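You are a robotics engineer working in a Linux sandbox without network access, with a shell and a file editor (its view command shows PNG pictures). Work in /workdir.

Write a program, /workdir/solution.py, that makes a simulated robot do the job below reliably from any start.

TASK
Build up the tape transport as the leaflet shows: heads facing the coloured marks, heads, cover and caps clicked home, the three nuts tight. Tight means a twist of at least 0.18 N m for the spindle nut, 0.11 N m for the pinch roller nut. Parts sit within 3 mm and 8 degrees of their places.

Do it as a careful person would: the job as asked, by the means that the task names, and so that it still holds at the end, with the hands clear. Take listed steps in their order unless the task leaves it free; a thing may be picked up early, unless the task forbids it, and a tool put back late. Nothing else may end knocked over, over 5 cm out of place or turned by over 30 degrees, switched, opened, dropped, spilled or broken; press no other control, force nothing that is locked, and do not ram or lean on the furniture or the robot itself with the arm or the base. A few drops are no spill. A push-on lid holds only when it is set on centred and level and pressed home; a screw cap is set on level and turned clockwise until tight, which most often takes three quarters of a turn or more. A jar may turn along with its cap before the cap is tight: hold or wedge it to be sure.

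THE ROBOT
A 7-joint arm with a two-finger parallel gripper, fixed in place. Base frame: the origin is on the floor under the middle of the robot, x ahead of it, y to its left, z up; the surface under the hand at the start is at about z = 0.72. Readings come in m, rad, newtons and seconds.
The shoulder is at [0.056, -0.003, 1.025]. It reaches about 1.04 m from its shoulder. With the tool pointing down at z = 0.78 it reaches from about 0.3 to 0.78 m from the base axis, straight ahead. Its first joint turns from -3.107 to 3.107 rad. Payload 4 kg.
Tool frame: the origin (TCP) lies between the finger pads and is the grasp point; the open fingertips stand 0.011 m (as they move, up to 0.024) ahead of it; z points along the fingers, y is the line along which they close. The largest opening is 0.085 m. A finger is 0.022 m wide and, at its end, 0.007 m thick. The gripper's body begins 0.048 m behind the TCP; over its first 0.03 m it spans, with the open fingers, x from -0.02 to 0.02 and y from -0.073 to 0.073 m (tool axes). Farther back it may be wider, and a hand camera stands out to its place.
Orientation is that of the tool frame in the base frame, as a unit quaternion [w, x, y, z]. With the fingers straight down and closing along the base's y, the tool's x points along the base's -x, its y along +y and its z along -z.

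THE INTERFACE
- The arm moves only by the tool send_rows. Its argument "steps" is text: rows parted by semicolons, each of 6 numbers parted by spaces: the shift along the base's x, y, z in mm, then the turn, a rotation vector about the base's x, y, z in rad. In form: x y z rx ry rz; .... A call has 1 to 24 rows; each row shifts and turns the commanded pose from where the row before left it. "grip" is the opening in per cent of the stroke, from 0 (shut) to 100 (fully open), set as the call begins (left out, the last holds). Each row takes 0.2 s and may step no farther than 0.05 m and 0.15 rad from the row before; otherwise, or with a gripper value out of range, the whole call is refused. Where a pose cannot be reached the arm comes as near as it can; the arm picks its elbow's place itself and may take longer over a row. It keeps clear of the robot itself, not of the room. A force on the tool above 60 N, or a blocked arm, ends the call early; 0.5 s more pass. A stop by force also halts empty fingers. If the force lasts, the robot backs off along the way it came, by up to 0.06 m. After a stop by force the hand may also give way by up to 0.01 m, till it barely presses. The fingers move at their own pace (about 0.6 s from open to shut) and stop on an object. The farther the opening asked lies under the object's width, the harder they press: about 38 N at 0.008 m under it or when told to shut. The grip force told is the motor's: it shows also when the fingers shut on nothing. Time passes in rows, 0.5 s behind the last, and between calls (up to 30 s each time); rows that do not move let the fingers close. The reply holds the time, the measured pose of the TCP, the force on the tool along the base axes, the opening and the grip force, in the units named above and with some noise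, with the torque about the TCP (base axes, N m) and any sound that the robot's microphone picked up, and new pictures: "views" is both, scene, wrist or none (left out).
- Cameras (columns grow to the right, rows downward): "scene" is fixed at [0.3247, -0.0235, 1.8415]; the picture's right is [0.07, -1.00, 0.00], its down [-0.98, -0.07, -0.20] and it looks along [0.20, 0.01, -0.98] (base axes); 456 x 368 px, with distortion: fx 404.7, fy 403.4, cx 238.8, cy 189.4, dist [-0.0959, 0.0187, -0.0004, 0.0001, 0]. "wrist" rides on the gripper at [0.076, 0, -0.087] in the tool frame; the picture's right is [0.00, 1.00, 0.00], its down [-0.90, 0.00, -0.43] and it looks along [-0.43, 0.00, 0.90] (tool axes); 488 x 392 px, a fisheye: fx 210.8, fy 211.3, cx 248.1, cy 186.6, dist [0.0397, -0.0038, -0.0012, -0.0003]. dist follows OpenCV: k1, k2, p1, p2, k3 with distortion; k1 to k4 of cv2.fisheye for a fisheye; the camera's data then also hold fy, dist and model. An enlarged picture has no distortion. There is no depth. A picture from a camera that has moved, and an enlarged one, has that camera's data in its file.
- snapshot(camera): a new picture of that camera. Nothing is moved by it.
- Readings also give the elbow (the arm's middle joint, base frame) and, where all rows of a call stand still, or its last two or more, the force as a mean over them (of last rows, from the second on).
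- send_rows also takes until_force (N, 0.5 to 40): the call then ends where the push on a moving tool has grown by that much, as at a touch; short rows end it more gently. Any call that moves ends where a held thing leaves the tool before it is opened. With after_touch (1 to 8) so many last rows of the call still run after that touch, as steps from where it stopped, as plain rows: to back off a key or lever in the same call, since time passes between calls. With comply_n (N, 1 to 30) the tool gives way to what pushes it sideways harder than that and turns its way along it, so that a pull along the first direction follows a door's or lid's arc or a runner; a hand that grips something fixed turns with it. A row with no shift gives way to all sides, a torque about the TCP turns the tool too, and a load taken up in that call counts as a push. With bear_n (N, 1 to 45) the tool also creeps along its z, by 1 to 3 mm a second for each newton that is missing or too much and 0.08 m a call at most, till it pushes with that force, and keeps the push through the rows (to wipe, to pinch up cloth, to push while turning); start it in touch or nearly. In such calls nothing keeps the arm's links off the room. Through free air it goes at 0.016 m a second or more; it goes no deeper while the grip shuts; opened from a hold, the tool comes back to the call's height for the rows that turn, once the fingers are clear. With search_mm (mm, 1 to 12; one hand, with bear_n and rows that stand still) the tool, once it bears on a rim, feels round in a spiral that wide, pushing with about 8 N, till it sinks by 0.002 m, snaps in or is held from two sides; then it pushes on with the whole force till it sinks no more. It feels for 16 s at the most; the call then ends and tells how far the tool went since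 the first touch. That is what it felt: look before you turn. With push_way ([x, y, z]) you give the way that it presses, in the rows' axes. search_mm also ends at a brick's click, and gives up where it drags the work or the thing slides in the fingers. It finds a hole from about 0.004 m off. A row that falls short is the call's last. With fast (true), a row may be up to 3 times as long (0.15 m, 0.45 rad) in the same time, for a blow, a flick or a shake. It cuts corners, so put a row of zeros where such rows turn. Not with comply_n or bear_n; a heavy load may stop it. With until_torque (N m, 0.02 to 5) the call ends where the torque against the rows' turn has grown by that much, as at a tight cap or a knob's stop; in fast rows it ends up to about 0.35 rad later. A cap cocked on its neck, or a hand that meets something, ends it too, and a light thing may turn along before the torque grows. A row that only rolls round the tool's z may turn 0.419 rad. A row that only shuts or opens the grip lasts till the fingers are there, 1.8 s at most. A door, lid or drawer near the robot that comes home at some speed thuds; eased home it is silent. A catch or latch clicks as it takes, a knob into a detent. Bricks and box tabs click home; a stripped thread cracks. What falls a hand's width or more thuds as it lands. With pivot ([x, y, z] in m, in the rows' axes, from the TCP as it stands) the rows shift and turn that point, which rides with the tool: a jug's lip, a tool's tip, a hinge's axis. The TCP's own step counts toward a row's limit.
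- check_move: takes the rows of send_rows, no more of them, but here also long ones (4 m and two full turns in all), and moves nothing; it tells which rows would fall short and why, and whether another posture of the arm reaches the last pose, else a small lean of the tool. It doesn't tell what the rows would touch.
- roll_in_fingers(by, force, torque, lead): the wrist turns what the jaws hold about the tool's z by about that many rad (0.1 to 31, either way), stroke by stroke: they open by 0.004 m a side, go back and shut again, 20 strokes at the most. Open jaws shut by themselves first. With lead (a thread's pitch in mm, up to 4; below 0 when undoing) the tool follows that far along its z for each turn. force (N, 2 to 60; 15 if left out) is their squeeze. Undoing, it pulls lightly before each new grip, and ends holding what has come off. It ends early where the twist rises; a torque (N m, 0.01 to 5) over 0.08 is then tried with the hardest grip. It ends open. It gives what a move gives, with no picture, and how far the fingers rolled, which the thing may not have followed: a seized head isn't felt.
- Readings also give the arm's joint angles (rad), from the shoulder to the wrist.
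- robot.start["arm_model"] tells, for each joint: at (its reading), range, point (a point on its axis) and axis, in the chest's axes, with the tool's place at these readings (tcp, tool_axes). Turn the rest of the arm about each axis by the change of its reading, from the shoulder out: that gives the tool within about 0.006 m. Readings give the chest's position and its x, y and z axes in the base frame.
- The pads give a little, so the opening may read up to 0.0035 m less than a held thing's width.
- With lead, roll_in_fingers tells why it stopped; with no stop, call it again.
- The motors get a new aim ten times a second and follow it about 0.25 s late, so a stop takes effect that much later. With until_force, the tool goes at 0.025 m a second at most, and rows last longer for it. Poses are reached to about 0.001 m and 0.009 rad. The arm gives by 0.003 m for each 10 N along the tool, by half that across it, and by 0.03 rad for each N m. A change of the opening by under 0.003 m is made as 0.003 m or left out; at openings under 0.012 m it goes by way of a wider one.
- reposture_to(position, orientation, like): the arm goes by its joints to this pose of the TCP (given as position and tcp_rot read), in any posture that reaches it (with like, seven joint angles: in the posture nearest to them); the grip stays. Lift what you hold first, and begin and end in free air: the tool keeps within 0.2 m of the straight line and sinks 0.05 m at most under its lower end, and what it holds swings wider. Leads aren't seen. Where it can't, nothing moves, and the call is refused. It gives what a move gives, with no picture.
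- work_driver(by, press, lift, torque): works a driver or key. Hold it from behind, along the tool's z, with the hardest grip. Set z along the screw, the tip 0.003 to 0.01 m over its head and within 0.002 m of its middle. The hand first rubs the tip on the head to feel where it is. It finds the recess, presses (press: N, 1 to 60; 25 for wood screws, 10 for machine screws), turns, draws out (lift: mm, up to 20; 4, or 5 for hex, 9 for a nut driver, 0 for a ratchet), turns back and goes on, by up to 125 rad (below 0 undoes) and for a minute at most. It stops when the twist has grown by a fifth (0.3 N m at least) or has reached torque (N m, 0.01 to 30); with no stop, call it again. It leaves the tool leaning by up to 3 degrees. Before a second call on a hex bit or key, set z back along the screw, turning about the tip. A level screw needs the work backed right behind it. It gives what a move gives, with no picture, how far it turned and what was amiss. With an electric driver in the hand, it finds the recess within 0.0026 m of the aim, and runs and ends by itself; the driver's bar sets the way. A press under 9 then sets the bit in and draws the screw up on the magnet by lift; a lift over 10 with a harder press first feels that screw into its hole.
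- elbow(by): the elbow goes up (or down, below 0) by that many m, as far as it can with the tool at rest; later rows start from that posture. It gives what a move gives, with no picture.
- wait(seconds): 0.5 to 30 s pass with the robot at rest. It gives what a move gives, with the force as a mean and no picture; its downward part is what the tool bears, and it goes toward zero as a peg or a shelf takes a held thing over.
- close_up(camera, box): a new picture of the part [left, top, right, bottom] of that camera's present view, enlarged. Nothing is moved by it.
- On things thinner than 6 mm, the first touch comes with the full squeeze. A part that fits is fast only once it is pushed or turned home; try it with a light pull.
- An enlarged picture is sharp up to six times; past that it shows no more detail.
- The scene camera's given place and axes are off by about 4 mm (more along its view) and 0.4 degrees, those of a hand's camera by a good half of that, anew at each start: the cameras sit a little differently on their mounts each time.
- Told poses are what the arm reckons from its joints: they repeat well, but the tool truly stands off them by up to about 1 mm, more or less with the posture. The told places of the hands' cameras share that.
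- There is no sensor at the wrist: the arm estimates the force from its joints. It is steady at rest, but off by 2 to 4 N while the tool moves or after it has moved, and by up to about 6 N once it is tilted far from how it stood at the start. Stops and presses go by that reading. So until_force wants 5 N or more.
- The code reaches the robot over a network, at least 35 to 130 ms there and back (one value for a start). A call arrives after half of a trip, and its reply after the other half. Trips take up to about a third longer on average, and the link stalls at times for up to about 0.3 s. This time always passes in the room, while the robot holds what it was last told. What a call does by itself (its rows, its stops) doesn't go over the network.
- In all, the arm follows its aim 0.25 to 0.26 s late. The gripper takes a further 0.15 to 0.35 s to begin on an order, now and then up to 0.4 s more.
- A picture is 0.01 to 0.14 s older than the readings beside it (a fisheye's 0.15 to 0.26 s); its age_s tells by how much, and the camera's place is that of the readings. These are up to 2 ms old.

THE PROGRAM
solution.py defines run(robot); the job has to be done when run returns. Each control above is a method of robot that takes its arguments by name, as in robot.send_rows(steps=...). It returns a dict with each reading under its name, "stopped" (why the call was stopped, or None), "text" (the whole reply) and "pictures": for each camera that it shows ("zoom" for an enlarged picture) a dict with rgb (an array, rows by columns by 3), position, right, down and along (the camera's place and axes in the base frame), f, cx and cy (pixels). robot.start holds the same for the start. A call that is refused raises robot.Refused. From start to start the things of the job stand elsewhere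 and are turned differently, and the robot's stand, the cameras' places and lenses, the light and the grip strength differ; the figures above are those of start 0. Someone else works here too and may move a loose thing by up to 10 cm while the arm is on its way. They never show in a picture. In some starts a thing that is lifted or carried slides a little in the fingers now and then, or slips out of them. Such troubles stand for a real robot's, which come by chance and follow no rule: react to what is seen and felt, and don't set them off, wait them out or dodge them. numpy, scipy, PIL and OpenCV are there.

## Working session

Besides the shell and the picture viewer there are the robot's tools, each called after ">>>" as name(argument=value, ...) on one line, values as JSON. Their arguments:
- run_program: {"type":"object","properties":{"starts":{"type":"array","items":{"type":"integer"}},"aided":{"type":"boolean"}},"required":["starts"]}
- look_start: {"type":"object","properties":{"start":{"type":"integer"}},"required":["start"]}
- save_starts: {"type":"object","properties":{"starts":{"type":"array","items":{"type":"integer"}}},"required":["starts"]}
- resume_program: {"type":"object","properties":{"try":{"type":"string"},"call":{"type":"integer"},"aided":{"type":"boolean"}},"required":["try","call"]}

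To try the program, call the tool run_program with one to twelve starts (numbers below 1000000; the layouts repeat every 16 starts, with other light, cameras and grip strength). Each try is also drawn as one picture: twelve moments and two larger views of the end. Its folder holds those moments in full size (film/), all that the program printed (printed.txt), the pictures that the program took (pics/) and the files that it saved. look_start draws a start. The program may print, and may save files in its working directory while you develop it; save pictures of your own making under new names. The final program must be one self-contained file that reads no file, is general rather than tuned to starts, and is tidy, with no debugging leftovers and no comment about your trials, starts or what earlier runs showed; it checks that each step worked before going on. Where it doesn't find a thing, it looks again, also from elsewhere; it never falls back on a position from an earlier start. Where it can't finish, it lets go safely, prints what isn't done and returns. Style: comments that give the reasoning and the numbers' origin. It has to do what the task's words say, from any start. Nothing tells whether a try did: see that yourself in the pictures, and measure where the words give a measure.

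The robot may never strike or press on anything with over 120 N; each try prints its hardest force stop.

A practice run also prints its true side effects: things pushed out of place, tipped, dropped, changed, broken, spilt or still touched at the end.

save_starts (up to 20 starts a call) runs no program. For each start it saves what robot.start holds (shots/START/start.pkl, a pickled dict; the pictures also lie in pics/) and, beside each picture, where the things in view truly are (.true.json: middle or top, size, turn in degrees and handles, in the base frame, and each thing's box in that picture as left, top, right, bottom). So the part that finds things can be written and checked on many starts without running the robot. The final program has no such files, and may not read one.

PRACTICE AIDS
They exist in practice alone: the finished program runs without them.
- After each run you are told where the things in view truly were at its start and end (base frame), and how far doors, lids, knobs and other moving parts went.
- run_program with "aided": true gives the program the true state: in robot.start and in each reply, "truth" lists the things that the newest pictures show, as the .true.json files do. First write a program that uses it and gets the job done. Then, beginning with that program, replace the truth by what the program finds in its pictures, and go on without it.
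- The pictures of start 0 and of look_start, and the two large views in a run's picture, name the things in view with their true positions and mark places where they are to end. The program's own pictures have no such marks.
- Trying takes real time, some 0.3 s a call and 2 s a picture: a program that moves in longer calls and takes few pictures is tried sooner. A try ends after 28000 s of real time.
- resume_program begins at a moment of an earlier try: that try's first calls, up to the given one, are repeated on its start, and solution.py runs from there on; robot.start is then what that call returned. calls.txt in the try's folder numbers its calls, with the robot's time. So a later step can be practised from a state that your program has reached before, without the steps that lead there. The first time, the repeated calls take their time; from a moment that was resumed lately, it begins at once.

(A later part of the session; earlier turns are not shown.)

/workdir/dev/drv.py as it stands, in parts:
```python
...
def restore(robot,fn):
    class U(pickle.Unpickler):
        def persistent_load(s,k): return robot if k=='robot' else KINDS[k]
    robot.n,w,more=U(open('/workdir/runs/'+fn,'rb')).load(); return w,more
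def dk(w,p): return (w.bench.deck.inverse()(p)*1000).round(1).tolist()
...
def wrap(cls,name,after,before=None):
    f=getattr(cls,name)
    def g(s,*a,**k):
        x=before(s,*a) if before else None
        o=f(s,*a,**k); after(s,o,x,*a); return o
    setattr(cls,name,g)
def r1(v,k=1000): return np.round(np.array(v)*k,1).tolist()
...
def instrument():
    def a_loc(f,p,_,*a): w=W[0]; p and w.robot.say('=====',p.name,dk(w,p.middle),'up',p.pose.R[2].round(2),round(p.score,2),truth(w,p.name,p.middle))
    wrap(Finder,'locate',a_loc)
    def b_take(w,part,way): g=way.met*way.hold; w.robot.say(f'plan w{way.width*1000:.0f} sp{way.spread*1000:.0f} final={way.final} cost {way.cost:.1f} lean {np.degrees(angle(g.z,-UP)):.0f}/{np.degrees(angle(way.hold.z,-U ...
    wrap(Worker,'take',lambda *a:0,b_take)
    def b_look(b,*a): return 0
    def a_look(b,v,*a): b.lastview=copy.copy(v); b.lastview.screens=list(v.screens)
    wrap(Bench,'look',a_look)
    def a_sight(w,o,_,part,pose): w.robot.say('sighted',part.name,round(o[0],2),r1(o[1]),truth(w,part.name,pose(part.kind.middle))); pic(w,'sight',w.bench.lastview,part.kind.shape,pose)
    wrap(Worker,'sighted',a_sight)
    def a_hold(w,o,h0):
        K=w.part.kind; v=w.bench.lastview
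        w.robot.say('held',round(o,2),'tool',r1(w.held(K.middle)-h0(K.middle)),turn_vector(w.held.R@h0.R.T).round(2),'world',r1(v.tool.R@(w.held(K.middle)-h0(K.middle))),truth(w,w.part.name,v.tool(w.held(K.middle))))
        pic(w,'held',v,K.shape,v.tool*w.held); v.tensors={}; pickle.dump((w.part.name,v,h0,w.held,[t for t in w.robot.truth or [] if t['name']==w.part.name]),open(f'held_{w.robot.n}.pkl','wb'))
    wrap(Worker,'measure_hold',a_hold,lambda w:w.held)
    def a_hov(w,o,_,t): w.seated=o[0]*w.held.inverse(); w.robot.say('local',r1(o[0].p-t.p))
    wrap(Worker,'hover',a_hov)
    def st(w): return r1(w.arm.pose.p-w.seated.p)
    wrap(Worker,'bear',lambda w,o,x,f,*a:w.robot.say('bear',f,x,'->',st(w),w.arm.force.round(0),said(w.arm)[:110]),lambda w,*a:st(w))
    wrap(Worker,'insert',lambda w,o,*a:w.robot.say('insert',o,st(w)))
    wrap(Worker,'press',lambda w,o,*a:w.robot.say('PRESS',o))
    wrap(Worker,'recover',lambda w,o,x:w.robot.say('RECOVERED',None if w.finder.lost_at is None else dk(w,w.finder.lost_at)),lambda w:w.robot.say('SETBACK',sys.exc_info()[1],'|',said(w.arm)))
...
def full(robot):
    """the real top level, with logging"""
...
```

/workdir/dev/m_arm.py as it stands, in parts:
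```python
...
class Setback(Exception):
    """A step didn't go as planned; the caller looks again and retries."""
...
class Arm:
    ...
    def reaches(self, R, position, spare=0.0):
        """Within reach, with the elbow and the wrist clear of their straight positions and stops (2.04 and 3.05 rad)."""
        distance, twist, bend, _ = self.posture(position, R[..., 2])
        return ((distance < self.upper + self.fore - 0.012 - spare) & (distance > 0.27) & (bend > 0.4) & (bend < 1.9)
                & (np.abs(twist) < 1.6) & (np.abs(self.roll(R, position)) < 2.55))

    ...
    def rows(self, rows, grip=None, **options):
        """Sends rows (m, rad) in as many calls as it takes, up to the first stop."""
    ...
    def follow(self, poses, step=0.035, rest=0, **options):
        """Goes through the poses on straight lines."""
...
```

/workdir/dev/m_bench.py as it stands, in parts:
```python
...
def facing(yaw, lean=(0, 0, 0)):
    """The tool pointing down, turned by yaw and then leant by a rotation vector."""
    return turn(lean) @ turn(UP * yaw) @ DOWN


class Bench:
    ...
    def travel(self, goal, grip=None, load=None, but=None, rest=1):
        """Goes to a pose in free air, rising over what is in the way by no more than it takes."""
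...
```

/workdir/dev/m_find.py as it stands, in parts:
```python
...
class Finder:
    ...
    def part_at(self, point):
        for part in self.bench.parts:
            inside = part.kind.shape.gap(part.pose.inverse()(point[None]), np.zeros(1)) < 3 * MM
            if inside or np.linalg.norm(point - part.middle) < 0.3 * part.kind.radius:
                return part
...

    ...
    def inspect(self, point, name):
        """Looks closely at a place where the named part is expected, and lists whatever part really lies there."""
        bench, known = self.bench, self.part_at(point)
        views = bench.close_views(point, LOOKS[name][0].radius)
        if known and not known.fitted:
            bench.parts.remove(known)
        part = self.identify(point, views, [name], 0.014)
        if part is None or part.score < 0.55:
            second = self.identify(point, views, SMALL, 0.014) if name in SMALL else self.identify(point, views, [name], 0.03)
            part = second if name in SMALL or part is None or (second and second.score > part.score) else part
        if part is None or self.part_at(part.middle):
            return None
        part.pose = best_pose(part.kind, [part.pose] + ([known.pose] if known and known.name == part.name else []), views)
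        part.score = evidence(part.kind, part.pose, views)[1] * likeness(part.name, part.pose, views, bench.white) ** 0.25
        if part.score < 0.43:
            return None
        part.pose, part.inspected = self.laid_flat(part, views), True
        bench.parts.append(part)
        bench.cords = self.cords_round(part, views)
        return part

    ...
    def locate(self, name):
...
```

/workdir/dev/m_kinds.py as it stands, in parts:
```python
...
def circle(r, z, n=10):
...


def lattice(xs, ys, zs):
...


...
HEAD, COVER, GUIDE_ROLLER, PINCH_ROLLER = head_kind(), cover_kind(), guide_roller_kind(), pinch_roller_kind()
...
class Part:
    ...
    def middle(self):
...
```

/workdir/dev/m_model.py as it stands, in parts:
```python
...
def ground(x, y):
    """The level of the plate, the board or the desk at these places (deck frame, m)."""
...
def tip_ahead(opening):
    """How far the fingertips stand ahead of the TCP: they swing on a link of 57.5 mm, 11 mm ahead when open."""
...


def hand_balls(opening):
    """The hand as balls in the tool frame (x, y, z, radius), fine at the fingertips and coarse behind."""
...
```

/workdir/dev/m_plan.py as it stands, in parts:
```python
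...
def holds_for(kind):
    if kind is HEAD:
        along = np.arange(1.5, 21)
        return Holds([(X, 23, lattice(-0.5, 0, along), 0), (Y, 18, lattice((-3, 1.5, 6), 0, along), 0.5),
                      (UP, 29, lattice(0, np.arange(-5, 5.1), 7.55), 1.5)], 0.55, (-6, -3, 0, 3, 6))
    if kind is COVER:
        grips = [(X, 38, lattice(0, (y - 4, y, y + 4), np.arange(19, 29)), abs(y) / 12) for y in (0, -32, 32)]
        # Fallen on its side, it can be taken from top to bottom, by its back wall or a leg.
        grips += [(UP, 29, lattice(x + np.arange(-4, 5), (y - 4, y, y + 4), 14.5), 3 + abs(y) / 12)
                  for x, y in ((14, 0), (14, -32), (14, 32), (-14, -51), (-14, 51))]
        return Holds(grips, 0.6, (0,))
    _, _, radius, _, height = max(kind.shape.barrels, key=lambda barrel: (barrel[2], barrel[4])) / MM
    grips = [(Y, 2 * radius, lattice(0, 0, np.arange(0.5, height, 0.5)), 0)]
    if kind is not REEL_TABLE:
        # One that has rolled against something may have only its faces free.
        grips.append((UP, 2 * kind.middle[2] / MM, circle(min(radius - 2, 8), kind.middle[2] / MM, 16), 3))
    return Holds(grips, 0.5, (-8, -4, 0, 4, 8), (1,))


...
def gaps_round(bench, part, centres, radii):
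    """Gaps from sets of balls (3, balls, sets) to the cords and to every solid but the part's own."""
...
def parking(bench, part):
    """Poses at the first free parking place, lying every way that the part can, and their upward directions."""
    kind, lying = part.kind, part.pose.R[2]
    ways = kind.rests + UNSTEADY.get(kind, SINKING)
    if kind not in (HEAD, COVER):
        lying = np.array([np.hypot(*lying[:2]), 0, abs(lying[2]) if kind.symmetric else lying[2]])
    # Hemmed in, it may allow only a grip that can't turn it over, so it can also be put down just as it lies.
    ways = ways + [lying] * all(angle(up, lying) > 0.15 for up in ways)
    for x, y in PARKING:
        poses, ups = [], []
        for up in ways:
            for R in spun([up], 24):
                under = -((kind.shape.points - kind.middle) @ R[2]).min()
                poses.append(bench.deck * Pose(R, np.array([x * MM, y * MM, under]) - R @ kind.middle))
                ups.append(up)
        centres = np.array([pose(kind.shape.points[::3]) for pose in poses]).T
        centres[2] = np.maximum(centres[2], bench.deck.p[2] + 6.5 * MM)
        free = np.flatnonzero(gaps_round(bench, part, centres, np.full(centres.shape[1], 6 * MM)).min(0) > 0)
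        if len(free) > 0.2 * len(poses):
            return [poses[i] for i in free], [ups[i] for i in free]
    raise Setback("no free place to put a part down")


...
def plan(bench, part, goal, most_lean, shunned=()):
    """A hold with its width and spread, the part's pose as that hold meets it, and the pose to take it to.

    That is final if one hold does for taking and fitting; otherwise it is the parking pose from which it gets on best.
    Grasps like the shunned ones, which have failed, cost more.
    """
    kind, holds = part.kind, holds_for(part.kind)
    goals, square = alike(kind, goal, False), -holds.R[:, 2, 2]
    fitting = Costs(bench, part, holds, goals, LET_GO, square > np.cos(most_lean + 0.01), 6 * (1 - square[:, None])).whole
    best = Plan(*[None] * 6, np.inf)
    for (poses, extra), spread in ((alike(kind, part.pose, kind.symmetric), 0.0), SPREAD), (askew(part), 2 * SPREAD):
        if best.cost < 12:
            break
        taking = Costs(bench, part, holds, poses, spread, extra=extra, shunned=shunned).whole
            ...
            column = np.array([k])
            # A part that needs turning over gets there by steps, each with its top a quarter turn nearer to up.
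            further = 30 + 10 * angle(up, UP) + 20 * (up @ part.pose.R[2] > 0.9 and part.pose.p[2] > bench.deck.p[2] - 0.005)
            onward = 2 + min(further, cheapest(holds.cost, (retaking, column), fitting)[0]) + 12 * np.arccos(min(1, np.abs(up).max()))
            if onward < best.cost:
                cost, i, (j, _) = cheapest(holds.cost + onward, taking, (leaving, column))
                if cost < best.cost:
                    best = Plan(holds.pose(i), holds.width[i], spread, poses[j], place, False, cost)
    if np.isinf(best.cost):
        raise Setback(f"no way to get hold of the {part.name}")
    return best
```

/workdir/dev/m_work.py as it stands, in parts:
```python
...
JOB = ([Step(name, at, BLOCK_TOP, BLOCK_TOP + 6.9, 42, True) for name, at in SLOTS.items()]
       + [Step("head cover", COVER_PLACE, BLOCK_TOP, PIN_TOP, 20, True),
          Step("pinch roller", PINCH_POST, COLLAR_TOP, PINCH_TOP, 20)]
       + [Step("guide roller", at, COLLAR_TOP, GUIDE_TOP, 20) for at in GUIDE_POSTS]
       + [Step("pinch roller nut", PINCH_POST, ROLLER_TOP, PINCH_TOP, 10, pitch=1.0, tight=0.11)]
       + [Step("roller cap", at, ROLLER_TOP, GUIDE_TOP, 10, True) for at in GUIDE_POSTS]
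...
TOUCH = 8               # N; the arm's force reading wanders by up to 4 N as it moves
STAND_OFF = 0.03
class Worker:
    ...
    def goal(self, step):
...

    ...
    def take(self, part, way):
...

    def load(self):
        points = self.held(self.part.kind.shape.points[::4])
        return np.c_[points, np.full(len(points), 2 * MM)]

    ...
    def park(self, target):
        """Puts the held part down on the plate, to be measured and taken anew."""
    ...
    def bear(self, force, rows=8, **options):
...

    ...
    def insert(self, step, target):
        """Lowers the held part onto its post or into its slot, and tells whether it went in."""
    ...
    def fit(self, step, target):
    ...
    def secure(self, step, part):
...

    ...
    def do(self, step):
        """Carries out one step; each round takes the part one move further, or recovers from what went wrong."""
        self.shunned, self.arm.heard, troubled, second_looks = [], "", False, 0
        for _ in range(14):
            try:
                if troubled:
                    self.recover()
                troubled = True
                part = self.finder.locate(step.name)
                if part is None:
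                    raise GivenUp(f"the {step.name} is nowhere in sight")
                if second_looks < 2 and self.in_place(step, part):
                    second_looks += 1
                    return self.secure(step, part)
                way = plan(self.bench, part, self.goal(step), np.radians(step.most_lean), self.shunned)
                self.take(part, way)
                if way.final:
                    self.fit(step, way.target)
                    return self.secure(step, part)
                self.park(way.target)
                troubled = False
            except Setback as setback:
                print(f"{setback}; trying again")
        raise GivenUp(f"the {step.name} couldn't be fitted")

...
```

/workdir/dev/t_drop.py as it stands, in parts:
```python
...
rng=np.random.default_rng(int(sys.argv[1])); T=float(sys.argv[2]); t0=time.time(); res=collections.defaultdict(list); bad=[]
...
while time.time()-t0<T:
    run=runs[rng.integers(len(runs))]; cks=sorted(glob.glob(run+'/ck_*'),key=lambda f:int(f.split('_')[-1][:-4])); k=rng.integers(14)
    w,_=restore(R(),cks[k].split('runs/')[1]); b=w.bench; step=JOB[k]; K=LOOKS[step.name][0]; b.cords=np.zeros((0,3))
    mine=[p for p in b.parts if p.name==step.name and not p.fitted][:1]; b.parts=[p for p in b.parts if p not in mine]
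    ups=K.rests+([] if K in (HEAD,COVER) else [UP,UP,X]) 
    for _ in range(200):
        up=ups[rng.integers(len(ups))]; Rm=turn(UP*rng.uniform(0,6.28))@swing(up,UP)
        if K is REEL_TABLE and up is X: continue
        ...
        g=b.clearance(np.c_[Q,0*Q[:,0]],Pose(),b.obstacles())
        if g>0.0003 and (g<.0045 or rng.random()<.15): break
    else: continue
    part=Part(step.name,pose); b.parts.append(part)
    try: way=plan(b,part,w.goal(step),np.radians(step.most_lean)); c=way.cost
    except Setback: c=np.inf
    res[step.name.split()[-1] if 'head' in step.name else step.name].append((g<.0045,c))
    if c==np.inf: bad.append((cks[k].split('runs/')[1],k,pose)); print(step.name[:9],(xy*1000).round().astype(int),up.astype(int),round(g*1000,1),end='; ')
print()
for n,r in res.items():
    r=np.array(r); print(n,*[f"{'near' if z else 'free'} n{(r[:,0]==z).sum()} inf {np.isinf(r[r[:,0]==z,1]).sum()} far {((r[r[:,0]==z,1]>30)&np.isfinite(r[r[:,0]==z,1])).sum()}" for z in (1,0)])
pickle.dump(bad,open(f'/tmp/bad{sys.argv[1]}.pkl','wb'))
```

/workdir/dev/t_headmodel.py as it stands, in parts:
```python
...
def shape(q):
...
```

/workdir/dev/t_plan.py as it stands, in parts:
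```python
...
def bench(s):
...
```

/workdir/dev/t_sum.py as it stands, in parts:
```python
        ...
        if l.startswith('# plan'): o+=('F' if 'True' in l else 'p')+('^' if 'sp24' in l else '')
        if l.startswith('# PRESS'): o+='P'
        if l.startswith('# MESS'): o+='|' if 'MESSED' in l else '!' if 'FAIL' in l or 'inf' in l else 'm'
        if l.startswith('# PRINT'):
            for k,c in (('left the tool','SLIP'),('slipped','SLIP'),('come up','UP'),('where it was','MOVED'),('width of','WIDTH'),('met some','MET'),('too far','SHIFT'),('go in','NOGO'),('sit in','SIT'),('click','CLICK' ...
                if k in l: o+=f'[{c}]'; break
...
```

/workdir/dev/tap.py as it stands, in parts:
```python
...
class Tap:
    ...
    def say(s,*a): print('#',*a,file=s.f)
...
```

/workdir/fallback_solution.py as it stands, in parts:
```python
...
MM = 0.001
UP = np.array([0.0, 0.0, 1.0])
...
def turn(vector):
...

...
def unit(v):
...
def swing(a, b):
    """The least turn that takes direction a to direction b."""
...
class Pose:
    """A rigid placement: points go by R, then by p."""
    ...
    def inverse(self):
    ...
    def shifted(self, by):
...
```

```bash
cd /workdir/dev; python - <<'E'
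s=open('t_drop.py').read()
s=s.replace("ups=K.rests+([] if K in (HEAD,COVER) else [UP,UP,X]) ","ups=K.rests+([X] if K is HEAD else [] if K is COVER else [UP,UP,X]); tilt=rng.random()<.35")
s=s.replace("for _ in range(200):","for _ in range(1500):")
s=s.replace("Rm=turn(UP*rng.uniform(0,6.28))@swing(up,UP)","Rm=turn(UP*rng.uniform(0,6.28))@turn(X*tilt*rng.uniform(.2,.8))@turn(UP*rng.uniform(0,6.28))@swing(up,UP)")
s=s.replace("if g>0.0003 and (g<.0045 or rng.random()<.15): break","if 0.0001<g<.0025: break")
s=s.replace("(g<.0045,c)","(tilt,c)").replace("'near' if z else 'free'","'tilt' if z else 'flat'").replace("round(g*1000,1),end","'T'*tilt,end")
s=s.replace("k=rng.integers(14)","k=rng.choice([0,1,2,0,1,2,*range(3,14)])")
open('t_drop2.py','w').write(s)
E
(OMP_NUM_THREADS=1 python t_drop2.py 1 500 > /tmp/d1.txt 2>&1 &) ; OMP_NUM_THREADS=1 python t_drop2.py 2 500 > /tmp/d2.txt 2>&1; sleep 8; cat /tmp/d1.txt /tmp/d2.txt
```

```text
roller ca [-57 -46] [0 0 1] ; spindle n [-36 -52] [0 0 1] T; roller ca [-130 -197] [0 0 1] T; pinch rol [ 119 -113] [ 0  0 -1] T; erase hea [ 114 -174] [0 1 0] ; spindle n [-90   5] [0 0 1] T; roller ca [ 45 172] [0 0 1] T; erase hea [ 89 214] [-1  0  0] T; roller ca [116 120] [0 0 1] T; record he [-131  143] [-1  0  0] T; roller ca [-54 -50] [1 0 0] ; record he [ 47 190] [-1  0  0] T; roller ca [ 26 197] [0 0 1] T; erase hea [127 -53] [1 0 0] ; roller ca [116 -83] [1 0 0] ; roller ca [-33 139] [0 0 1] T; erase hea [-137  -48] [0 1 0] T; guide rol [-46 -49] [1 0 0] ; roller ca [-53 -48] [1 0 0] ; roller ca [ -5 170] [ 0  0 -1] T; record he [-23 182] [ 0 -1  0] T; record he [ 67 205] [1 0 0] T; record he [ 83 174] [ 0  0 -1] T; pinch rol [-42 -56] [1 0 0] ; 
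guide roller tilt n10 inf 0 far 0 flat n27 inf 1 far 0
reel table tilt n14 inf 0 far 4 flat n31 inf 0 far 8
roller cap tilt n23 inf 6 far 8 flat n37 inf 4 far 9
spindle nut tilt n17 inf 2 far 0 flat n29 inf 0 far 0
head tilt n49 inf 7 far 18 flat n79 inf 2 far 35
cover tilt n12 inf 0 far 1 flat n13 inf 0 far 6
pinch roller tilt n7 inf 0 far 0 flat n14 inf 0 far 0
pinch roller nut tilt n3 inf 1 far 0 flat n13 inf 1 far 0
head cove [123 -94] [1 0 0] ; spindle n [-40 -57] [ 0  0 -1] ; erase hea [120 -22] [1 0 0] T; spindle n [-50 175] [0 0 1] T; pinch rol [-49 -48] [0 0 1] ; pinch rol [-37 -50] [0 0 1] T; play head [-138 -134] [-1  0  0] T; pinch rol [ -58 -179] [0 0 1] T; roller ca [-132    7] [0 0 1] T; 
head tilt n45 inf 2 far 13 flat n74 inf 0 far 31
pinch roller tilt n10 inf 1 far 0 flat n23 inf 0 far 1
cover tilt n9 inf 0 far 2 flat n21 inf 1 far 6
spindle nut tilt n22 inf 1 far 1 flat n27 inf 1 far 2
roller cap tilt n19 inf 1 far 6 flat n21 inf 0 far 6
pinch roller nut tilt n9 inf 1 far 0 flat n15 inf 1 far 0
reel table tilt n18 inf 0 far 4 flat n30 inf 0 far 8
guide roller tilt n12 inf 0 far 0 flat n20 inf 0 far 1
```

```bash
cd /workdir/dev; python - <<'E'
def sub(p,a,b):
    s=open(p).read(); assert s.count(a)==1,(p,a); open(p,'w').write(s.replace(a,b))
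sub('m_plan.py','''    if np.isinf(best.cost):
        raise Setback(f"no way to get hold of the {part.name}")
    return best
''','''    return best if np.isfinite(best.cost) else None


def dragging(bench, part):
    """For a part that no grip gets at: a pose of the shut hand on its top, and a level pull that takes both into the open."""
    points, pulls, balls = part.pose(part.kind.shape.points[::3]), circle(0.024, 0, 24), hand_balls(0)
    top = np.r_[part.middle[:2], points[:, 2].max()]
    points[:, 2] = np.maximum(points[:, 2], points[:, 2].min() + 0.01)      # what it stands on isn't in its way
    cost = 5 * np.linalg.norm((top + pulls)[:, :2], axis=1)
    for share in (0.2, 0.6, 1):
        cost += np.exp(-gaps_round(bench, part, points.T[..., None] + share * pulls.T[:, None], 0 * points[:, 0]) / 0.004).sum(0)
    # Nor is it to be drawn over an edge.
    cost += 2 * (ground(*bench.deck.inverse()(top + 1.5 * pulls).T[:2]) < ground(*bench.deck.inverse()(top)[:2]))
    R = np.array([facing(yaw, unit(np.cross(top, UP)) * lean) for lean in np.radians([0, 15, 30, -15])
                  for yaw in np.radians(np.arange(0, 360, 15))])
    for pull, aside in itertools.product(pulls[np.argsort(cost)[:6]], (0, 0.15, 0.3, 0.45)):
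        p, fine = top + aside * pull - R[..., 2] * tip_ahead(0), True
        for end in (p - UP * 2 * MM, p + pull):
            gaps = gaps_round(bench, part, balls[:, :3] @ R.transpose(1, 2, 0) + end.T[:, None], balls[:, 3])
            fine &= bench.arm.reaches(R, end) & (gaps.min(0) > 1.2 * MM)
        if fine.any():
            i = np.argmax(fine)
            return Pose(R[i], p[i]), pull
    raise Setback(f"no way to get at the {part.name}")
''')
sub('m_plan.py','''    Grasps like the shunned ones, which have failed, cost more.
''','''    Grasps like the shunned ones, which have failed, cost more. There is no plan where no grip gets at the part.
''')
sub('m_work.py','''    def load(self):
''','''    def drag(self, part):
        """Draws a hemmed-in part into the open, under the shut fingertips."""
        arm = self.arm
        on_top, pull = dragging(self.bench, part)
        self.bench.travel(on_top.shifted(UP * 0.015), 0, rest=2)
        arm.follow([on_top.shifted(-UP * 0.005)], 0.004, until_force=TOUCH - 2)
        self.bear(6, 4)
        arm.rows([np.r_[pull, 0, 0, 0] / 10] * 10, bear_n=6, push_way=[0, 0, -1])
        arm.follow([arm.pose.shifted(UP * STAND_OFF)], 0.01)
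        # It may have come along all the way or not at all.
        part.pose = part.pose.shifted(pull / 2)

    def load(self):
''')
sub('m_work.py','''                self.take(part, way)
                if way.final:
                    self.fit(step, way.target)
                    return self.secure(step, part)
                self.park(way.target)
                troubled = False
''','''                if way is None:
                    self.drag(part)
                else:
                    self.take(part, way)
                    if way.final:
                        self.fit(step, way.target)
                        return self.secure(step, part)
                    self.park(way.target)
                troubled = False
''')
s=open('t_drop2.py').read()
s=s.replace("try: way=plan(b,part,w.goal(step),np.radians(step.most_lean)); c=way.cost","try: way=plan(b,part,w.goal(step),np.radians(step.most_lean)); c=way.cost if way else np.inf")
open('t_drop2.py','w').write(s)
E
cat > t_drag.py <<'E'
from drv import *
class R: n=0
for f in sys.argv[1:]:
  for fn,k,pose in pickle.load(open(f,'rb')):
    w,_=restore(R(),fn); b=w.bench; step=JOB[k]; b.cords=np.zeros((0,3))
    mine=[p for p in b.parts if p.name==step.name and not p.fitted][:1]; b.parts=[p for p in b.parts if p not in mine]
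    part=Part(step.name,pose); b.parts.append(part); at=np.round(dk(w,part.middle)[:2]).astype(int)
    try: P,pull=dragging(b,part)
    except Setback: print(step.name[:8],at,'NODRAG',end='; '); continue
    part.pose=pose.shifted(pull); way=plan(b,part,w.goal(step),np.radians(step.most_lean))
    print(step.name[:8],at,(pull[:2]*1000).round().astype(int),way and round(way.cost),end='; ')
E
python t_drag.py /tmp/bad1.pkl /tmp/bad2.pkl
cat > dragtest.py <<'E'
import drv,m_work
from drv import *
def run(robot):
    def do2(w,step):
        k=[i for i,s in enumerate(JOB) if s is step][0]
        if k not in (0,1,3,4,5,7,8,10,12): return
        part=w.finder.locate(step.name)
        def true():
            T=[t for t in w.robot.truth if t['name']==step.name]; t=min(T,key=lambda t:np.linalg.norm(np.array(t['centre'])-part.middle)); return np.array(t['centre']),t.get('tilt')
        a=true(); P,pull=dragging(w.bench,part); w.drag(part); part=w.finder.locate(step.name); c=true()
        w.robot.say('DRAG',step.name,r1(pull),r1(c[0]-a[0]),a[1],c[1])
    Worker.do=do2
    drv.full(robot)
E
cat > ../solution.py <<'E'
import sys; sys.path.insert(0,'/workdir/dev')
import dragtest
def run(robot):
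    dragtest.run(robot)
E
```

```text
roller c [-57 -46] [ 21 -12] 3; spindle  [-36 -52] [ 21 -12] 4; roller c [-130 -197] [-24   0] 2; pinch ro [ 119 -113] [24  0] 3; erase he [ 114 -174] [-23  -6] 9; spindle  [-90   5] [-6 23] 3; roller c [ 45 172] [-21  12] None; erase he [ 89 214] [ 12 -21] 50; roller c [116 120] [23 -6] 7; record h [-132  142] [-23  -6] 50; roller c [-54 -50] [23 -6] 11; record h [ 48 190] [23 -6] None; roller c [ 26 197] [-17 -17] None; erase he [127 -53] [  0 -24] 49; roller c [116 -83] [24  0] 12; roller c [-33 139] [21 12] 2; erase he [-136  -48] [-24   0] 11; guide ro [-46 -49] [23 -6] 7; roller c [-53 -48] [ 21 -12] 69; roller c [ -5 170] [-6 23] 51; record h [-23 182] [-12  21] 10; record h [ 67 205] [ 21 -12] 53; record h [ 83 174] [ 6 23] 15; pinch ro [-42 -56] [23  6] 9; head cov [123 -94] [24  0] 16; spindle  [-40 -57] [23 -6] 1; erase he [120 -22] [23 -6] 49; spindle  [-50 175] [-6 23] 2; pinch ro [-49 -48] [ 21 -12] 1; pinch ro [-37 -50] [ 17 -17] 5; play hea [-138 -134] [-24   0] 49; pinch ro [ -58 -179] [-12 -21] 2; roller c [-132    7] [-23  -6] 5; 
```

>>> run_program(starts=[7,10], aided=true)

```text
start 7: the program crashed; ended at 124 s after 54 calls; force stops 0; side effects: tape erase is still touched; picture: runs/026_start7/film.png
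truly, at the start (base frame, m): reel table middle [0.613, 0.268, 0.74], turned -90.0 degrees; guide roller middle [0.653, -0.256, 0.74], turned -57.0 degrees; reel table middle [0.601, 0.383, 0.74], turned -122.0 degrees; guide roller middle [0.71, -0.336, 0.74], turned 138.0 degrees; pinch roller middle [0.596, -0.206, 0.74], turned -101.0 degrees; erase head middle [0.758, -0.16, 0.741], turned -109.0 degrees; record head middle [0.767, -0.292, 0.741], turned -60.0 degrees; play head middle [0.745, 0.003, 0.741], turned -42.0 degrees; head cover middle [0.753, 0.324, 0.746], turned 95.0 degrees; spindle nut middle [0.455, 0.266, 0.738], turned 149.0 degrees; roller cap middle [0.512, -0.258, 0.738], turned 127.0 degrees; spindle nut middle [0.513, 0.396, 0.738], turned 150.0 degrees; roller cap middle [0.463, -0.233, 0.738], turned 47.0 degrees; pinch roller nut middle [0.349, -0.28, 0.727], turned 137.0 degrees; red synthesiser plug middle [0.491, -0.364, 0.727], turned -90.0 degrees; red synthesiser plug middle [0.491, -0.406, 0.727], turned -90.0 degrees
truly, at the end (base frame, m): reel table middle [0.613, 0.268, 0.74], turned -90.0 degrees; guide roller middle [0.653, -0.256, 0.74], turned -57.0 degrees; reel table middle [0.601, 0.383, 0.74], turned -122.0 degrees; guide roller middle [0.71, -0.336, 0.74], turned 138.0 degrees; pinch roller middle [0.596, -0.206, 0.74], turned -101.0 degrees; erase head middle [0.759, -0.16, 0.741], turned -1.0 degrees; record head middle [0.767, -0.292, 0.741], turned -60.0 degrees; play head middle [0.745, 0.003, 0.741], turned -42.0 degrees; head cover middle [0.753, 0.324, 0.746], turned 96.0 degrees; spindle nut middle [0.455, 0.266, 0.738], turned 149.0 degrees; roller cap middle [0.512, -0.258, 0.738], turned 127.0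 degrees; spindle nut middle [0.513, 0.396, 0.738], turned 150.0 degrees; roller cap middle [0.463, -0.233, 0.738], turned 47.0 degrees; pinch roller nut middle [0.349, -0.28, 0.727], turned 137.0 degrees; tape transport leaflet middle [0.886, 0.04, 0.853], turned -90.0 degrees; brown work board middle [0.613, 0.04, 0.731], turned -90.0 degrees
Traceback (most recent call last):
  File "solution.py", line 4, in run
    dragtest.run(robot)
    ~~~~~~~~~~~~^^^^^^^
  File "/workdir/dev/dragtest.py", line 13, in run
    drv.full(robot)
    ~~~~~~~~^^^^^^^
  File "/workdir/dev/drv.py", line 82, in full
    m_work.run(r); r.say('DONE',round(time.time()-r.t0),'cpu',round(time.process_time()))
    ~~~~~~~~~~^^^
  File "/workdir/dev/m_work.py", line 361, in run
    worker.do(left[0])
    ~~~~~~~~~^^^^^^^^^
  File "/workdir/dev/drv.py", line 33, in g
    o=f(s,*a,**k); after(s,o,x,*a); return o
  File "/workdir/dev/dragtest.py", line 10, in do2
    a=true(); P,pull=dragging(w.bench,part); w.drag(part); part=w.finder.locate(step.name); c=true()
                                             ~~~~~~^^^^^^
  File "/workdir/dev/m_work.py", line 78, in drag
    self.bear(6, 4)
    ~~~~~~~~~^^^^^^
  File "/workdir/dev/drv.py", line 32, in g
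    x=before(s,*a) if before else None
      ~~~~~~^^^^^^
  File "/workdir/dev/drv.py", line 55, in <lambda>
    wrap(Worker,'bear',lambda w,o,x,f,*a:w.robot.say('bear',f,x,'->',st(w),w.arm.force.round(0),said(w.arm)[:110]),lambda w,*a:st(w))
                                                                                                                               ~~^^^
  File "/workdir/dev/drv.py", line 54, in st
    def st(w): return r1(w.arm.pose.p-w.seated.p)
                                      ^^^^^^^^
AttributeError: 'Worker' object has no attribute 'seated'

start 10: the program crashed; ended at 125 s after 55 calls; force stops 0; side effects: tape erase is still touched; picture: runs/026_start10/film.png
truly, at the start (base frame, m): reel table middle [0.613, 0.468, 0.74], turned -90.0 degrees; guide roller middle [0.667, -0.153, 0.732], turned -146.0 degrees; reel table middle [0.606, 0.631, 0.736], turned -39.0 degrees; guide roller middle [0.796, -0.111, 0.732], turned -93.0 degrees; pinch roller middle [0.552, -0.148, 0.738], turned -100.0 degrees; erase head middle [0.717, 0.217, 0.741], turned -12.0 degrees; record head middle [0.625, -0.096, 0.741], turned -147.0 degrees; play head middle [0.74, 0.056, 0.741], turned -47.0 degrees; head cover middle [0.718, 0.491, 0.746], turned -87.0 degrees; spindle nut middle [0.445, 0.461, 0.734], turned -78.0 degrees; roller cap middle [0.47, -0.034, 0.738], turned -75.0 degrees; spindle nut middle [0.49, 0.578, 0.738], turned -173.0 degrees; roller cap middle [0.44, -0.106, 0.726], turned -113.0 degrees; pinch roller nut middle [0.524, 0.004, 0.738], turned 55.0 degrees; red synthesiser plug middle [0.491, -0.164, 0.727], turned -90.0 degrees; red synthesiser plug middle [0.491, -0.206, 0.727], turned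 -90.0 degrees
truly, at the end (base frame, m): reel table middle [0.613, 0.468, 0.74], turned -90.0 degrees; guide roller middle [0.667, -0.153, 0.732], turned -146.0 degrees; reel table middle [0.606, 0.631, 0.736], turned -39.0 degrees; guide roller middle [0.796, -0.111, 0.732], turned -93.0 degrees; pinch roller middle [0.552, -0.148, 0.738], turned -100.0 degrees; erase head middle [0.717, 0.217, 0.741], turned 12.0 degrees; record head middle [0.625, -0.096, 0.741], turned -147.0 degrees; play head middle [0.74, 0.056, 0.741], turned -46.0 degrees; head cover middle [0.718, 0.491, 0.746], turned -87.0 degrees; spindle nut middle [0.445, 0.461, 0.734], turned -78.0 degrees; roller cap middle [0.47, -0.034, 0.738], turned -75.0 degrees; spindle nut middle [0.49, 0.578, 0.738], turned -173.0 degrees; roller cap middle [0.44, -0.106, 0.726], turned -113.0 degrees; pinch roller nut middle [0.524, 0.004, 0.738], turned 55.0 degrees; brown work board middle [0.613, 0.24, 0.731], turned -90.0 degrees; tape transport middle [0.573, 0.24, 0.767], turned -90.0 degrees
Traceback (most recent call last):
  File "solution.py", line 4, in run
    dragtest.run(robot)
    ~~~~~~~~~~~~^^^^^^^
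  File "/workdir/dev/dragtest.py", line 13, in run
    drv.full(robot)
    ~~~~~~~~^^^^^^^
  File "/workdir/dev/drv.py", line 82, in full
    m_work.run(r); r.say('DONE',round(time.time()-r.t0),'cpu',round(time.process_time()))
    ~~~~~~~~~~^^^
  File "/workdir/dev/m_work.py", line 361, in run
    worker.do(left[0])
    ~~~~~~~~~^^^^^^^^^
  File "/workdir/dev/drv.py", line 33, in g
    o=f(s,*a,**k); after(s,o,x,*a); return o
  File "/workdir/dev/dragtest.py", line 10, in do2
    a=true(); P,pull=dragging(w.bench,part); w.drag(part); part=w.finder.locate(step.name); c=true()
                                             ~~~~~~^^^^^^
  File "/workdir/dev/m_work.py", line 78, in drag
    self.bear(6, 4)
    ~~~~~~~~~^^^^^^
  File "/workdir/dev/drv.py", line 32, in g
    x=before(s,*a) if before else None
      ~~~~~~^^^^^^
  File "/workdir/dev/drv.py", line 55, in <lambda>
    wrap(Worker,'bear',lambda w,o,x,f,*a:w.robot.say('bear',f,x,'->',st(w),w.arm.force.round(0),said(w.arm)[:110]),lambda w,*a:st(w))
                                                                                                                               ~~^^^
  File "/workdir/dev/drv.py", line 54, in st
    def st(w): return r1(w.arm.pose.p-w.seated.p)
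                                      ^^^^^^^^
AttributeError: 'Worker' object has no attribute 'seated'
```

```bash
cd /workdir; grep -h "DRAG\|PRINT" runs/026_*/log.txt; grep -B1 -A3 "bear_n" runs/026_start7/log.txt | head -8 | cut -c1-260
```

```text
(no output)
```

```bash
cd /workdir/dev; sed -i 's/def st(w): return r1(w.arm.pose.p-w.seated.p)/def st(w): return r1(w.arm.pose.p-getattr(w,"seated",Pose()).p)/' drv.py; grep -n "def st" drv.py
```

```text
54:    def st(w): return r1(w.arm.pose.p-getattr(w,"seated",Pose()).p)
```

>>> run_program(starts=[7], aided=true)

```text
start 7: the program ran to its end; ended at 410 s after 203 calls; force stops 0; side effects: none; picture: runs/027_start7/film.png
truly, at the start (base frame, m): reel table middle [0.613, 0.268, 0.74], turned -90.0 degrees; guide roller middle [0.653, -0.256, 0.74], turned -57.0 degrees; reel table middle [0.601, 0.383, 0.74], turned -122.0 degrees; guide roller middle [0.71, -0.336, 0.74], turned 138.0 degrees; pinch roller middle [0.596, -0.206, 0.74], turned -101.0 degrees; erase head middle [0.758, -0.16, 0.741], turned -109.0 degrees; record head middle [0.767, -0.292, 0.741], turned -60.0 degrees; play head middle [0.745, 0.003, 0.741], turned -42.0 degrees; head cover middle [0.753, 0.324, 0.746], turned 95.0 degrees; spindle nut middle [0.455, 0.266, 0.738], turned 149.0 degrees; roller cap middle [0.512, -0.258, 0.738], turned 127.0 degrees; spindle nut middle [0.513, 0.396, 0.738], turned 150.0 degrees; roller cap middle [0.463, -0.233, 0.738], turned 47.0 degrees; pinch roller nut middle [0.349, -0.28, 0.727], turned 137.0 degrees; red synthesiser plug middle [0.491, -0.364, 0.727], turned -90.0 degrees; red synthesiser plug middle [0.491, -0.406, 0.727], turned -90.0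 degrees
truly, at the end (base frame, m): reel table middle [0.594, 0.257, 0.74], turned -90.0 degrees; guide roller middle [0.653, -0.256, 0.74], turned -57.0 degrees; reel table middle [0.601, 0.383, 0.74], turned -122.0 degrees; guide roller middle [0.707, -0.334, 0.74], turned 138.0 degrees; pinch roller middle [0.58, -0.202, 0.74], turned -101.0 degrees; erase head middle [0.738, -0.155, 0.741], turned 76.0 degrees; record head middle [0.761, -0.289, 0.741], turned -103.0 degrees; play head middle [0.745, 0.003, 0.741], turned -42.0 degrees; head cover middle [0.733, 0.312, 0.746], turned 95.0 degrees; spindle nut middle [0.455, 0.266, 0.738], turned 149.0 degrees; roller cap middle [0.512, -0.258, 0.738], turned 127.0 degrees; spindle nut middle [0.498, 0.381, 0.738], turned 150.0 degrees; roller cap middle [0.459, -0.215, 0.738], turned 47.0 degrees; pinch roller nut middle [0.334, -0.265, 0.727], turned 137.0 degrees; tape transport middle [0.573, 0.04, 0.767], turned -90.0 degrees; brown work board middle [0.613, 0.04, 0.731], turned -90.0 degrees
The tape transport is built up.
```

```bash
cd /workdir; grep -h "DRAG\|PRINT" runs/027_*/log.txt; grep -B1 -A3 "bear_n" runs/027_start7/log.txt | head -6 | cut -c1-300
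```

```text
# DRAG erase head [-23.2, 6.2, 0.0] [-20.0, 5.0, 0.0] 90 90
# DRAG record head [-23.2, 6.2, 0.0] [-6.0, 3.0, 0.0] 90 90
# DRAG head cover [-20.8, -12.0, 0.0] [-20.0, -12.0, 0.0] 0 0
# DRAG pinch roller [-23.2, 6.2, 0.0] [-16.0, 4.0, 0.0] 0 0
# DRAG guide roller [-23.2, 6.2, 0.0] [-3.0, 2.0, 0.0] 0 0
# DRAG pinch roller nut [-17.0, 17.0, 0.0] [-15.0, 15.0, 0.0] 0 0
# DRAG roller cap [-6.2, 23.2, 0.0] [-4.0, 18.0, 0.0] 0 0
# DRAG reel table [-20.8, -12.0, 0.0] [-19.0, -11.0, 0.0] 0 0
# DRAG spindle nut [-17.0, -17.0, 0.0] [-15.0, -15.0, 0.0] 0 0
# PRINT The tape transport is built up.
54 [90s cpu0.0] send_rows {'until_force': 6, 'n': 6, 'd': [-0.7, 1.3, -20.36, 0.0, -0.01, 0.0]} -> [0.7604, -0.1608, 0.7741] F[0.0, 1.9, 0.0] w0.0 g26.1 j=[-0.2, 1.3, 0.3, 0.4, -0.3, 1.4, -2.3] stopped in row 6: the force on the tool changed by as much as was asked; the commanded pose now lies on th
55 [92s cpu0.0] send_rows {'bear_n': 6, 'push_way': [0, 0, -1], 'n': 4, 'd': [0.0, 0.0, 0.0, 0.0, 0.0, 0.0]} -> [0.7605, -0.161, 0.774] F[-1.5, 1.8, 6.4] w0.0 g26.3 j=[-0.2, 1.3, 0.3, 0.4, -0.3, 1.4, -2.3] 
# bear 6 [760.4, -160.8, 774.1] -> [760.5, -161.0, 774.0] [-1.  2.  5.] 
56 [94s cpu0.0] send_rows {'bear_n': 6, 'push_way': [0, 0, -1], 'n': 10, 'd': [-23.18, 6.21, 0.0, 0.0, 0.0, 0.0]} -> [0.7389, -0.156, 0.7744] F[2.3, 0.6, 7.6] w0.0 g25.5 j=[-0.1, 1.2, 0.3, 0.7, -0.3, 1.3, -2.3] 
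57 [98s cpu0.0] send_rows {'n': 4, 'd': [0.0, 0.0, 30.0, 0.0, 0.0, 0.0]} -> [0.737, -0.1549, 0.7977] F[2.2, 1.7, 0.1] w0.0 g28.8 j=[-0.1, 1.2, 0.3, 0.7, -0.3, 1.3, -2.3] 
58 [100s cpu0.1] send_rows {'grip': 70.59, 'n': 17, 'd': [-25.63, 106.95, 33.25, -0.28, -0.22, 1.81]} -> [0.7111, -0.0485, 0.8302] F[1.0, 0.9, 0.7] w0.06 g0.1 j=[-0.1, 0.8, -0.0, 1.3, 0.1, 0.7, -0.8] 
```

```bash
cd /workdir/dev; python - <<'E'
def sub(p,a,b):
    s=open(p).read(); assert s.count(a)==1,(p,a); open(p,'w').write(s.replace(a,b))
sub('m_plan.py','''    if kind not in (HEAD, COVER):
        lying =''','''    if kind is COVER and lying[2] < -0.7:
        ways = ways + [Y, -Y]      # on its top it is too flat to tip sideways, so it goes over its end
    if kind not in (HEAD, COVER):
        lying =''')
sub('m_find.py','''        if part is None or self.part_at(part.middle):
            return None
''','''        if part is None and known and known.inspected and not known.fitted:
            part = known      # put down in a pose that isn't searched for, it may still fit as it was left
        if part is None or self.part_at(part.middle):
            return None
''')
s=open('mess.py').read()
a=s.index('A={'); b=s.index('def run')
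s=s[:a]+'''A={1:([(0,0,1),(1,0,0)],(70,0)),3:([(0,1,0),(0,0,-1)],(15,0)),8:([(1,0,0),(0,0,-1)],(18,0)),10:([(0,0,1),(1,0,-.45)],(10,0))}
'''+s[b:]
open('mess.py','w').write(s)
E
cat t_chain.py | head -30; sed -i "s/('no way','NOWAY')/('no way','NOWAY'),('nowhere','LOST')/" t_sum.py; python - <<'E'
s=open('/workdir/dev/drv.py').read()
s=s.replace("    wrap(Worker,'press',","    wrap(Worker,'drag',lambda w,o,x,p:w.robot.say('DRAGGED',p.name))\n    wrap(Worker,'press',")
open('/workdir/dev/drv.py','w').write(s)
s=open('/workdir/dev/t_sum.py').read()
s=s.replace("        if l.startswith('# PRESS')","        if l.startswith('# DRAGGED'): o+='D'\n        if l.startswith('# PRESS')")
open('/workdir/dev/t_sum.py','w').write(s)
E
timeout 500 python t_chain.py 0
```

```text
"""do the turn-over plans converge?"""
import sys,time,glob
from drv import *
class R: n=0
rng=np.random.default_rng(int(sys.argv[1]))
run=sorted(glob.glob('/workdir/runs/023_*'))[int(sys.argv[1])]; cks=sorted(glob.glob(run+'/ck_*'),key=lambda f:int(f.split('_')[-1][:-4]))
def lay(b,K,Rm,xy):
    P=(K.shape.points-K.middle)@Rm.T; return b.deck*Pose(Rm,np.r_[xy,ground(*xy)-P[:,2].min()]-Rm@K.middle)
def nm(u): return {(0,0,1):'U',(0,0,-1):'D',(1,0,0):'X',(-1,0,0):'x',(0,1,0):'Y',(0,-1,0):'y'}.get(tuple(np.round(u,2)),str(np.round(u,1)))
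for k,ups in ((3,[-UP,X,-X]),(8,[X,-UP])):
  o=[]
  for up in ups:
    w,_=restore(R(),cks[k].split('runs/')[1]); b=w.bench; step=JOB[k]; K=LOOKS[step.name][0]; b.cords=np.zeros((0,3)); b.parts=[p for p in b.parts if p.fitted]
    part=Part(step.name,lay(b,K,turn(UP*rng.uniform(0,6.28))@swing(up,UP),np.array([0.0,-.27]))); b.parts.append(part); s=nm(up)
    for _ in range(5):
        try: way=plan(b,part,w.goal(step),np.radians(step.most_lean))
        except Setback: s+=' NOWAY'; break
        if way.final: s+=' F'; break
        T=b.deck.inverse()*way.target; u=T.R[2]; rest=max([UP,-UP,X,-X,Y,-Y],key=lambda r:r@u); s+=f'>{nm(u)}({way.cost:.0f})'
        part.pose=lay(b,K,swing(T.R@rest,UP)@T.R,T(K.middle)[:2])
    o.append(s)
  print(step.name,' | '.join(o))
head cover D>D(64)>D(84)>D(84)>D(84)>D(84) | X>[ 0.6 -0.   0.8](16) F | x>[-0.6  0.   0.8](19) F
roller cap X>[ 0.5 -0.   0.9](14) F | D>[ 1.  -0.  -0.3](57)>[ 0.3 -0.   1. ](10) F
```

```bash
cd /workdir/dev; python - <<'E'
def sub(p,a,b):
    s=open(p).read(); assert s.count(a)==1,(p,a); open(p,'w').write(s.replace(a,b))
sub('m_plan.py','''        # Fallen on its side, it can be taken from top to bottom, by its back wall or a leg.
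''','''        # Fallen on its top, it can be taken by a leg; on its side, from top to bottom, by its back wall or a leg.
        grips += [(X, 38, lattice(0, (y - 4, y, y + 4), np.arange(2, 16)), 5) for y in (-51, 51)]
''')
E
sed -i 's/((3,\[-UP,X,-X\]),(8,\[X,-UP\]))/((3,[-UP,-UP,-UP,X,-X]),)/' t_chain.py; timeout 500 python t_chain.py 0;  timeout 500 python t_chain.py 3
```

```text
head cover D>Y(55)>U(5) F | D>y(58)>U(5) F | D>y(55)>U(5) F | X>[ 0.6 -0.   0.8](16) F | x>[-0.6  0.   0.8](19) F
head cover D>y(55)>U(5) F | D>y(59)>U(5) F | D>Y(60)>U(5) F | X>[ 0.6 -0.   0.8](16) F | x>[-0.6  0.   0.8](20) F
```

```bash
cd /workdir; cat > solution.py <<'E'
import sys; sys.path.insert(0,'/workdir/dev')
import mess
def run(robot):
    mess.run(robot)
E
```

```text
(no output)
```

>>> run_program(starts=[7,2,11], aided=true)

```text
start 7: the program ran to its end; ended at 1132 s after 677 calls; force stops 0; side effects: none; picture: runs/028_start7/film.png
truly, at the start (base frame, m): reel table middle [0.613, 0.268, 0.74], turned -90.0 degrees; guide roller middle [0.653, -0.256, 0.74], turned -57.0 degrees; reel table middle [0.601, 0.383, 0.74], turned -122.0 degrees; guide roller middle [0.71, -0.336, 0.74], turned 138.0 degrees; pinch roller middle [0.596, -0.206, 0.74], turned -101.0 degrees; erase head middle [0.758, -0.16, 0.741], turned -109.0 degrees; record head middle [0.767, -0.292, 0.741], turned -60.0 degrees; play head middle [0.745, 0.003, 0.741], turned -42.0 degrees; head cover middle [0.753, 0.324, 0.746], turned 95.0 degrees; spindle nut middle [0.455, 0.266, 0.738], turned 149.0 degrees; roller cap middle [0.512, -0.258, 0.738], turned 127.0 degrees; spindle nut middle [0.513, 0.396, 0.738], turned 150.0 degrees; roller cap middle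 [0.463, -0.233, 0.738], turned 47.0 degrees; pinch roller nut middle [0.349, -0.28, 0.727], turned 137.0 degrees; red synthesiser plug middle [0.491, -0.364, 0.727], turned -90.0 degrees; red synthesiser plug middle [0.491, -0.406, 0.727], turned -90.0 degrees
truly, at the end (base frame, m): reel table middle [0.625, -0.043, 0.784], turned -112.0 degrees; guide roller middle [0.537, -0.086, 0.784], turned -54.0 degrees; reel table middle [0.625, 0.121, 0.784], turned -17.0 degrees; guide roller middle [0.523, 0.164, 0.784], turned -161.0 degrees; pinch roller middle [0.499, -0.03, 0.784], turned -45.0 degrees; record head middle [0.517, 0.062, 0.788], turned -90.0 degrees; head cover middle [0.517, 0.062, 0.795], turned -90.0 degrees; spindle nut middle [0.625, -0.042, 0.806], turned 112.0 degrees; roller cap middle [0.523, 0.164, 0.798], turned 171.0 degrees; spindle nut middle [0.625, 0.122, 0.806], turned 122.0 degrees; roller cap middle [0.537, -0.086, 0.798], turned 65.0 degrees; pinch roller nut middle [0.499, -0.03, 0.805], turned -168.0 degrees; tape transport middle [0.573, 0.04, 0.767], turned -90.0 degrees; brown work board middle [0.613, 0.04, 0.731], turned -90.0 degrees; tape transport leaflet middle [0.886, 0.04, 0.853], turned -90.0 degrees
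the erase head isn't where it was; trying again
the pinch roller nut didn't come up; trying again
the hand didn't arrive (stopped in row 1: the held thing left the tool; the commanded pose is now the measured one); trying again
The tape transport is built up.

start 2: the program ran to its end; ended at 972 s after 577 calls; force stops 0; side effects: none; picture: runs/028_start2/film.png
truly, at the start (base frame, m): reel table middle [0.76, 0.427, 0.74], turned 88.0 degrees; guide roller middle [0.619, -0.216, 0.74], turned -44.0 degrees; reel table middle [0.55, 0.481, 0.736], turned -52.0 degrees; guide roller middle [0.572, -0.3, 0.734], turned 171.0 degrees; pinch roller middle [0.754, -0.258, 0.74], turned 3.0 degrees; erase head middle [0.732, -0.007, 0.741], turned 101.0 degrees; record head middle [0.756, -0.206, 0.741], turned 172.0 degrees; play head middle [0.642, -0.136, 0.741], turned 2.0 degrees; head cover middle [0.698, 0.365, 0.746], turned -90.0 degrees; spindle nut middle [0.548, 0.363, 0.738], turned -5.0 degrees; roller cap middle [0.513, -0.21, 0.738], turned 62.0 degrees; spindle nut middle [0.491, 0.399, 0.738], turned -171.0 degrees; roller cap middle [0.315, -0.159, 0.726], turned -164.0 degrees; pinch roller nut middle [0.391, -0.112, 0.727], turned 144.0 degrees; tape transport middle [0.573, 0.09, 0.767], turned -90.0 degrees; brown work board middle [0.613, 0.09, 0.731], turned -90.0 degrees
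truly, at the end (base frame, m): reel table middle [0.625, 0.171, 0.784], turned -109.0 degrees; guide roller middle [0.524, 0.214, 0.784], turned -3.0 degrees; reel table middle [0.626, 0.008, 0.784], turned -112.0 degrees; guide roller middle [0.537, -0.037, 0.784], turned -108.0 degrees; pinch roller middle [0.499, 0.02, 0.784], turned 53.0 degrees; head cover middle [0.517, 0.112, 0.795], turned -90.0 degrees; spindle nut middle [0.625, 0.172, 0.806], turned -25.0 degrees; roller cap middle [0.523, 0.214, 0.798], turned 116.0 degrees; spindle nut middle [0.625, 0.008, 0.806], turned 141.0 degrees; roller cap middle [0.537, -0.036, 0.798], turned -178.0 degrees; pinch roller nut middle [0.499, 0.02, 0.805], turned 155.0 degrees; tape transport middle [0.573, 0.09, 0.767], turned -90.0 degrees; brown work board middle [0.613, 0.09, 0.731], turned -90.0 degrees; tape transport leaflet middle [0.886, 0.09, 0.853], turned -90.0 degrees
the roller cap isn't where it was; trying again
The tape transport is built up.

start 11: the program ran to its end; ended at 1085 s after 634 calls; force stops 0; side effects: none; picture: runs/028_start11/film.png
truly, at the start (base frame, m): reel table middle [0.613, 0.268, 0.74], turned -90.0 degrees; guide roller middle [0.497, -0.353, 0.736], turned 167.0 degrees; reel table middle [0.594, 0.436, 0.736], turned 175.0 degrees; guide roller middle [0.443, -0.332, 0.734], turned 133.0 degrees; pinch roller middle [0.591, -0.304, 0.74], turned 125.0 degrees; erase head middle [0.62, -0.185, 0.741], turned 72.0 degrees; record head middle [0.731, -0.307, 0.741], turned -70.0 degrees; play head middle [0.74, -0.175, 0.741], turned -20.0 degrees; head cover middle [0.717, 0.327, 0.746], turned 106.0 degrees; spindle nut middle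 [0.442, 0.279, 0.733], turned 11.0 degrees; roller cap middle [0.476, -0.177, 0.738], turned -118.0 degrees; spindle nut middle [0.554, 0.352, 0.738], turned 153.0 degrees; roller cap middle [0.424, -0.256, 0.726], turned 180.0 degrees; pinch roller nut middle [0.554, -0.18, 0.738], turned -1.0 degrees; tape transport middle [0.573, 0.04, 0.767], turned -90.0 degrees; brown work board middle [0.613, 0.04, 0.731], turned -90.0 degrees
truly, at the end (base frame, m): reel table middle [0.626, 0.122, 0.784], turned 14.0 degrees; guide roller middle [0.523, 0.164, 0.784], turned 112.0 degrees; reel table middle [0.625, -0.042, 0.784], turned 85.0 degrees; guide roller middle [0.537, -0.086, 0.784], turned -49.0 degrees; pinch roller middle [0.499, -0.03, 0.784], turned -171.0 degrees; head cover middle [0.517, 0.062, 0.795], turned -90.0 degrees; spindle nut middle [0.625, -0.042, 0.806], turned -21.0 degrees; roller cap middle [0.523, 0.164, 0.798], turned -81.0 degrees; spindle nut middle [0.625, 0.122, 0.806], turned 132.0 degrees; roller cap middle [0.537, -0.086, 0.798], turned -169.0 degrees; pinch roller nut middle [0.499, -0.03, 0.805], turned 13.0 degrees; tape transport middle [0.573, 0.04, 0.767], turned -90.0 degrees; brown work board middle [0.613, 0.04, 0.731], turned -90.0 degrees; tape transport leaflet middle [0.886, 0.04, 0.853], turned -90.0 degrees
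The tape transport is built up.
```

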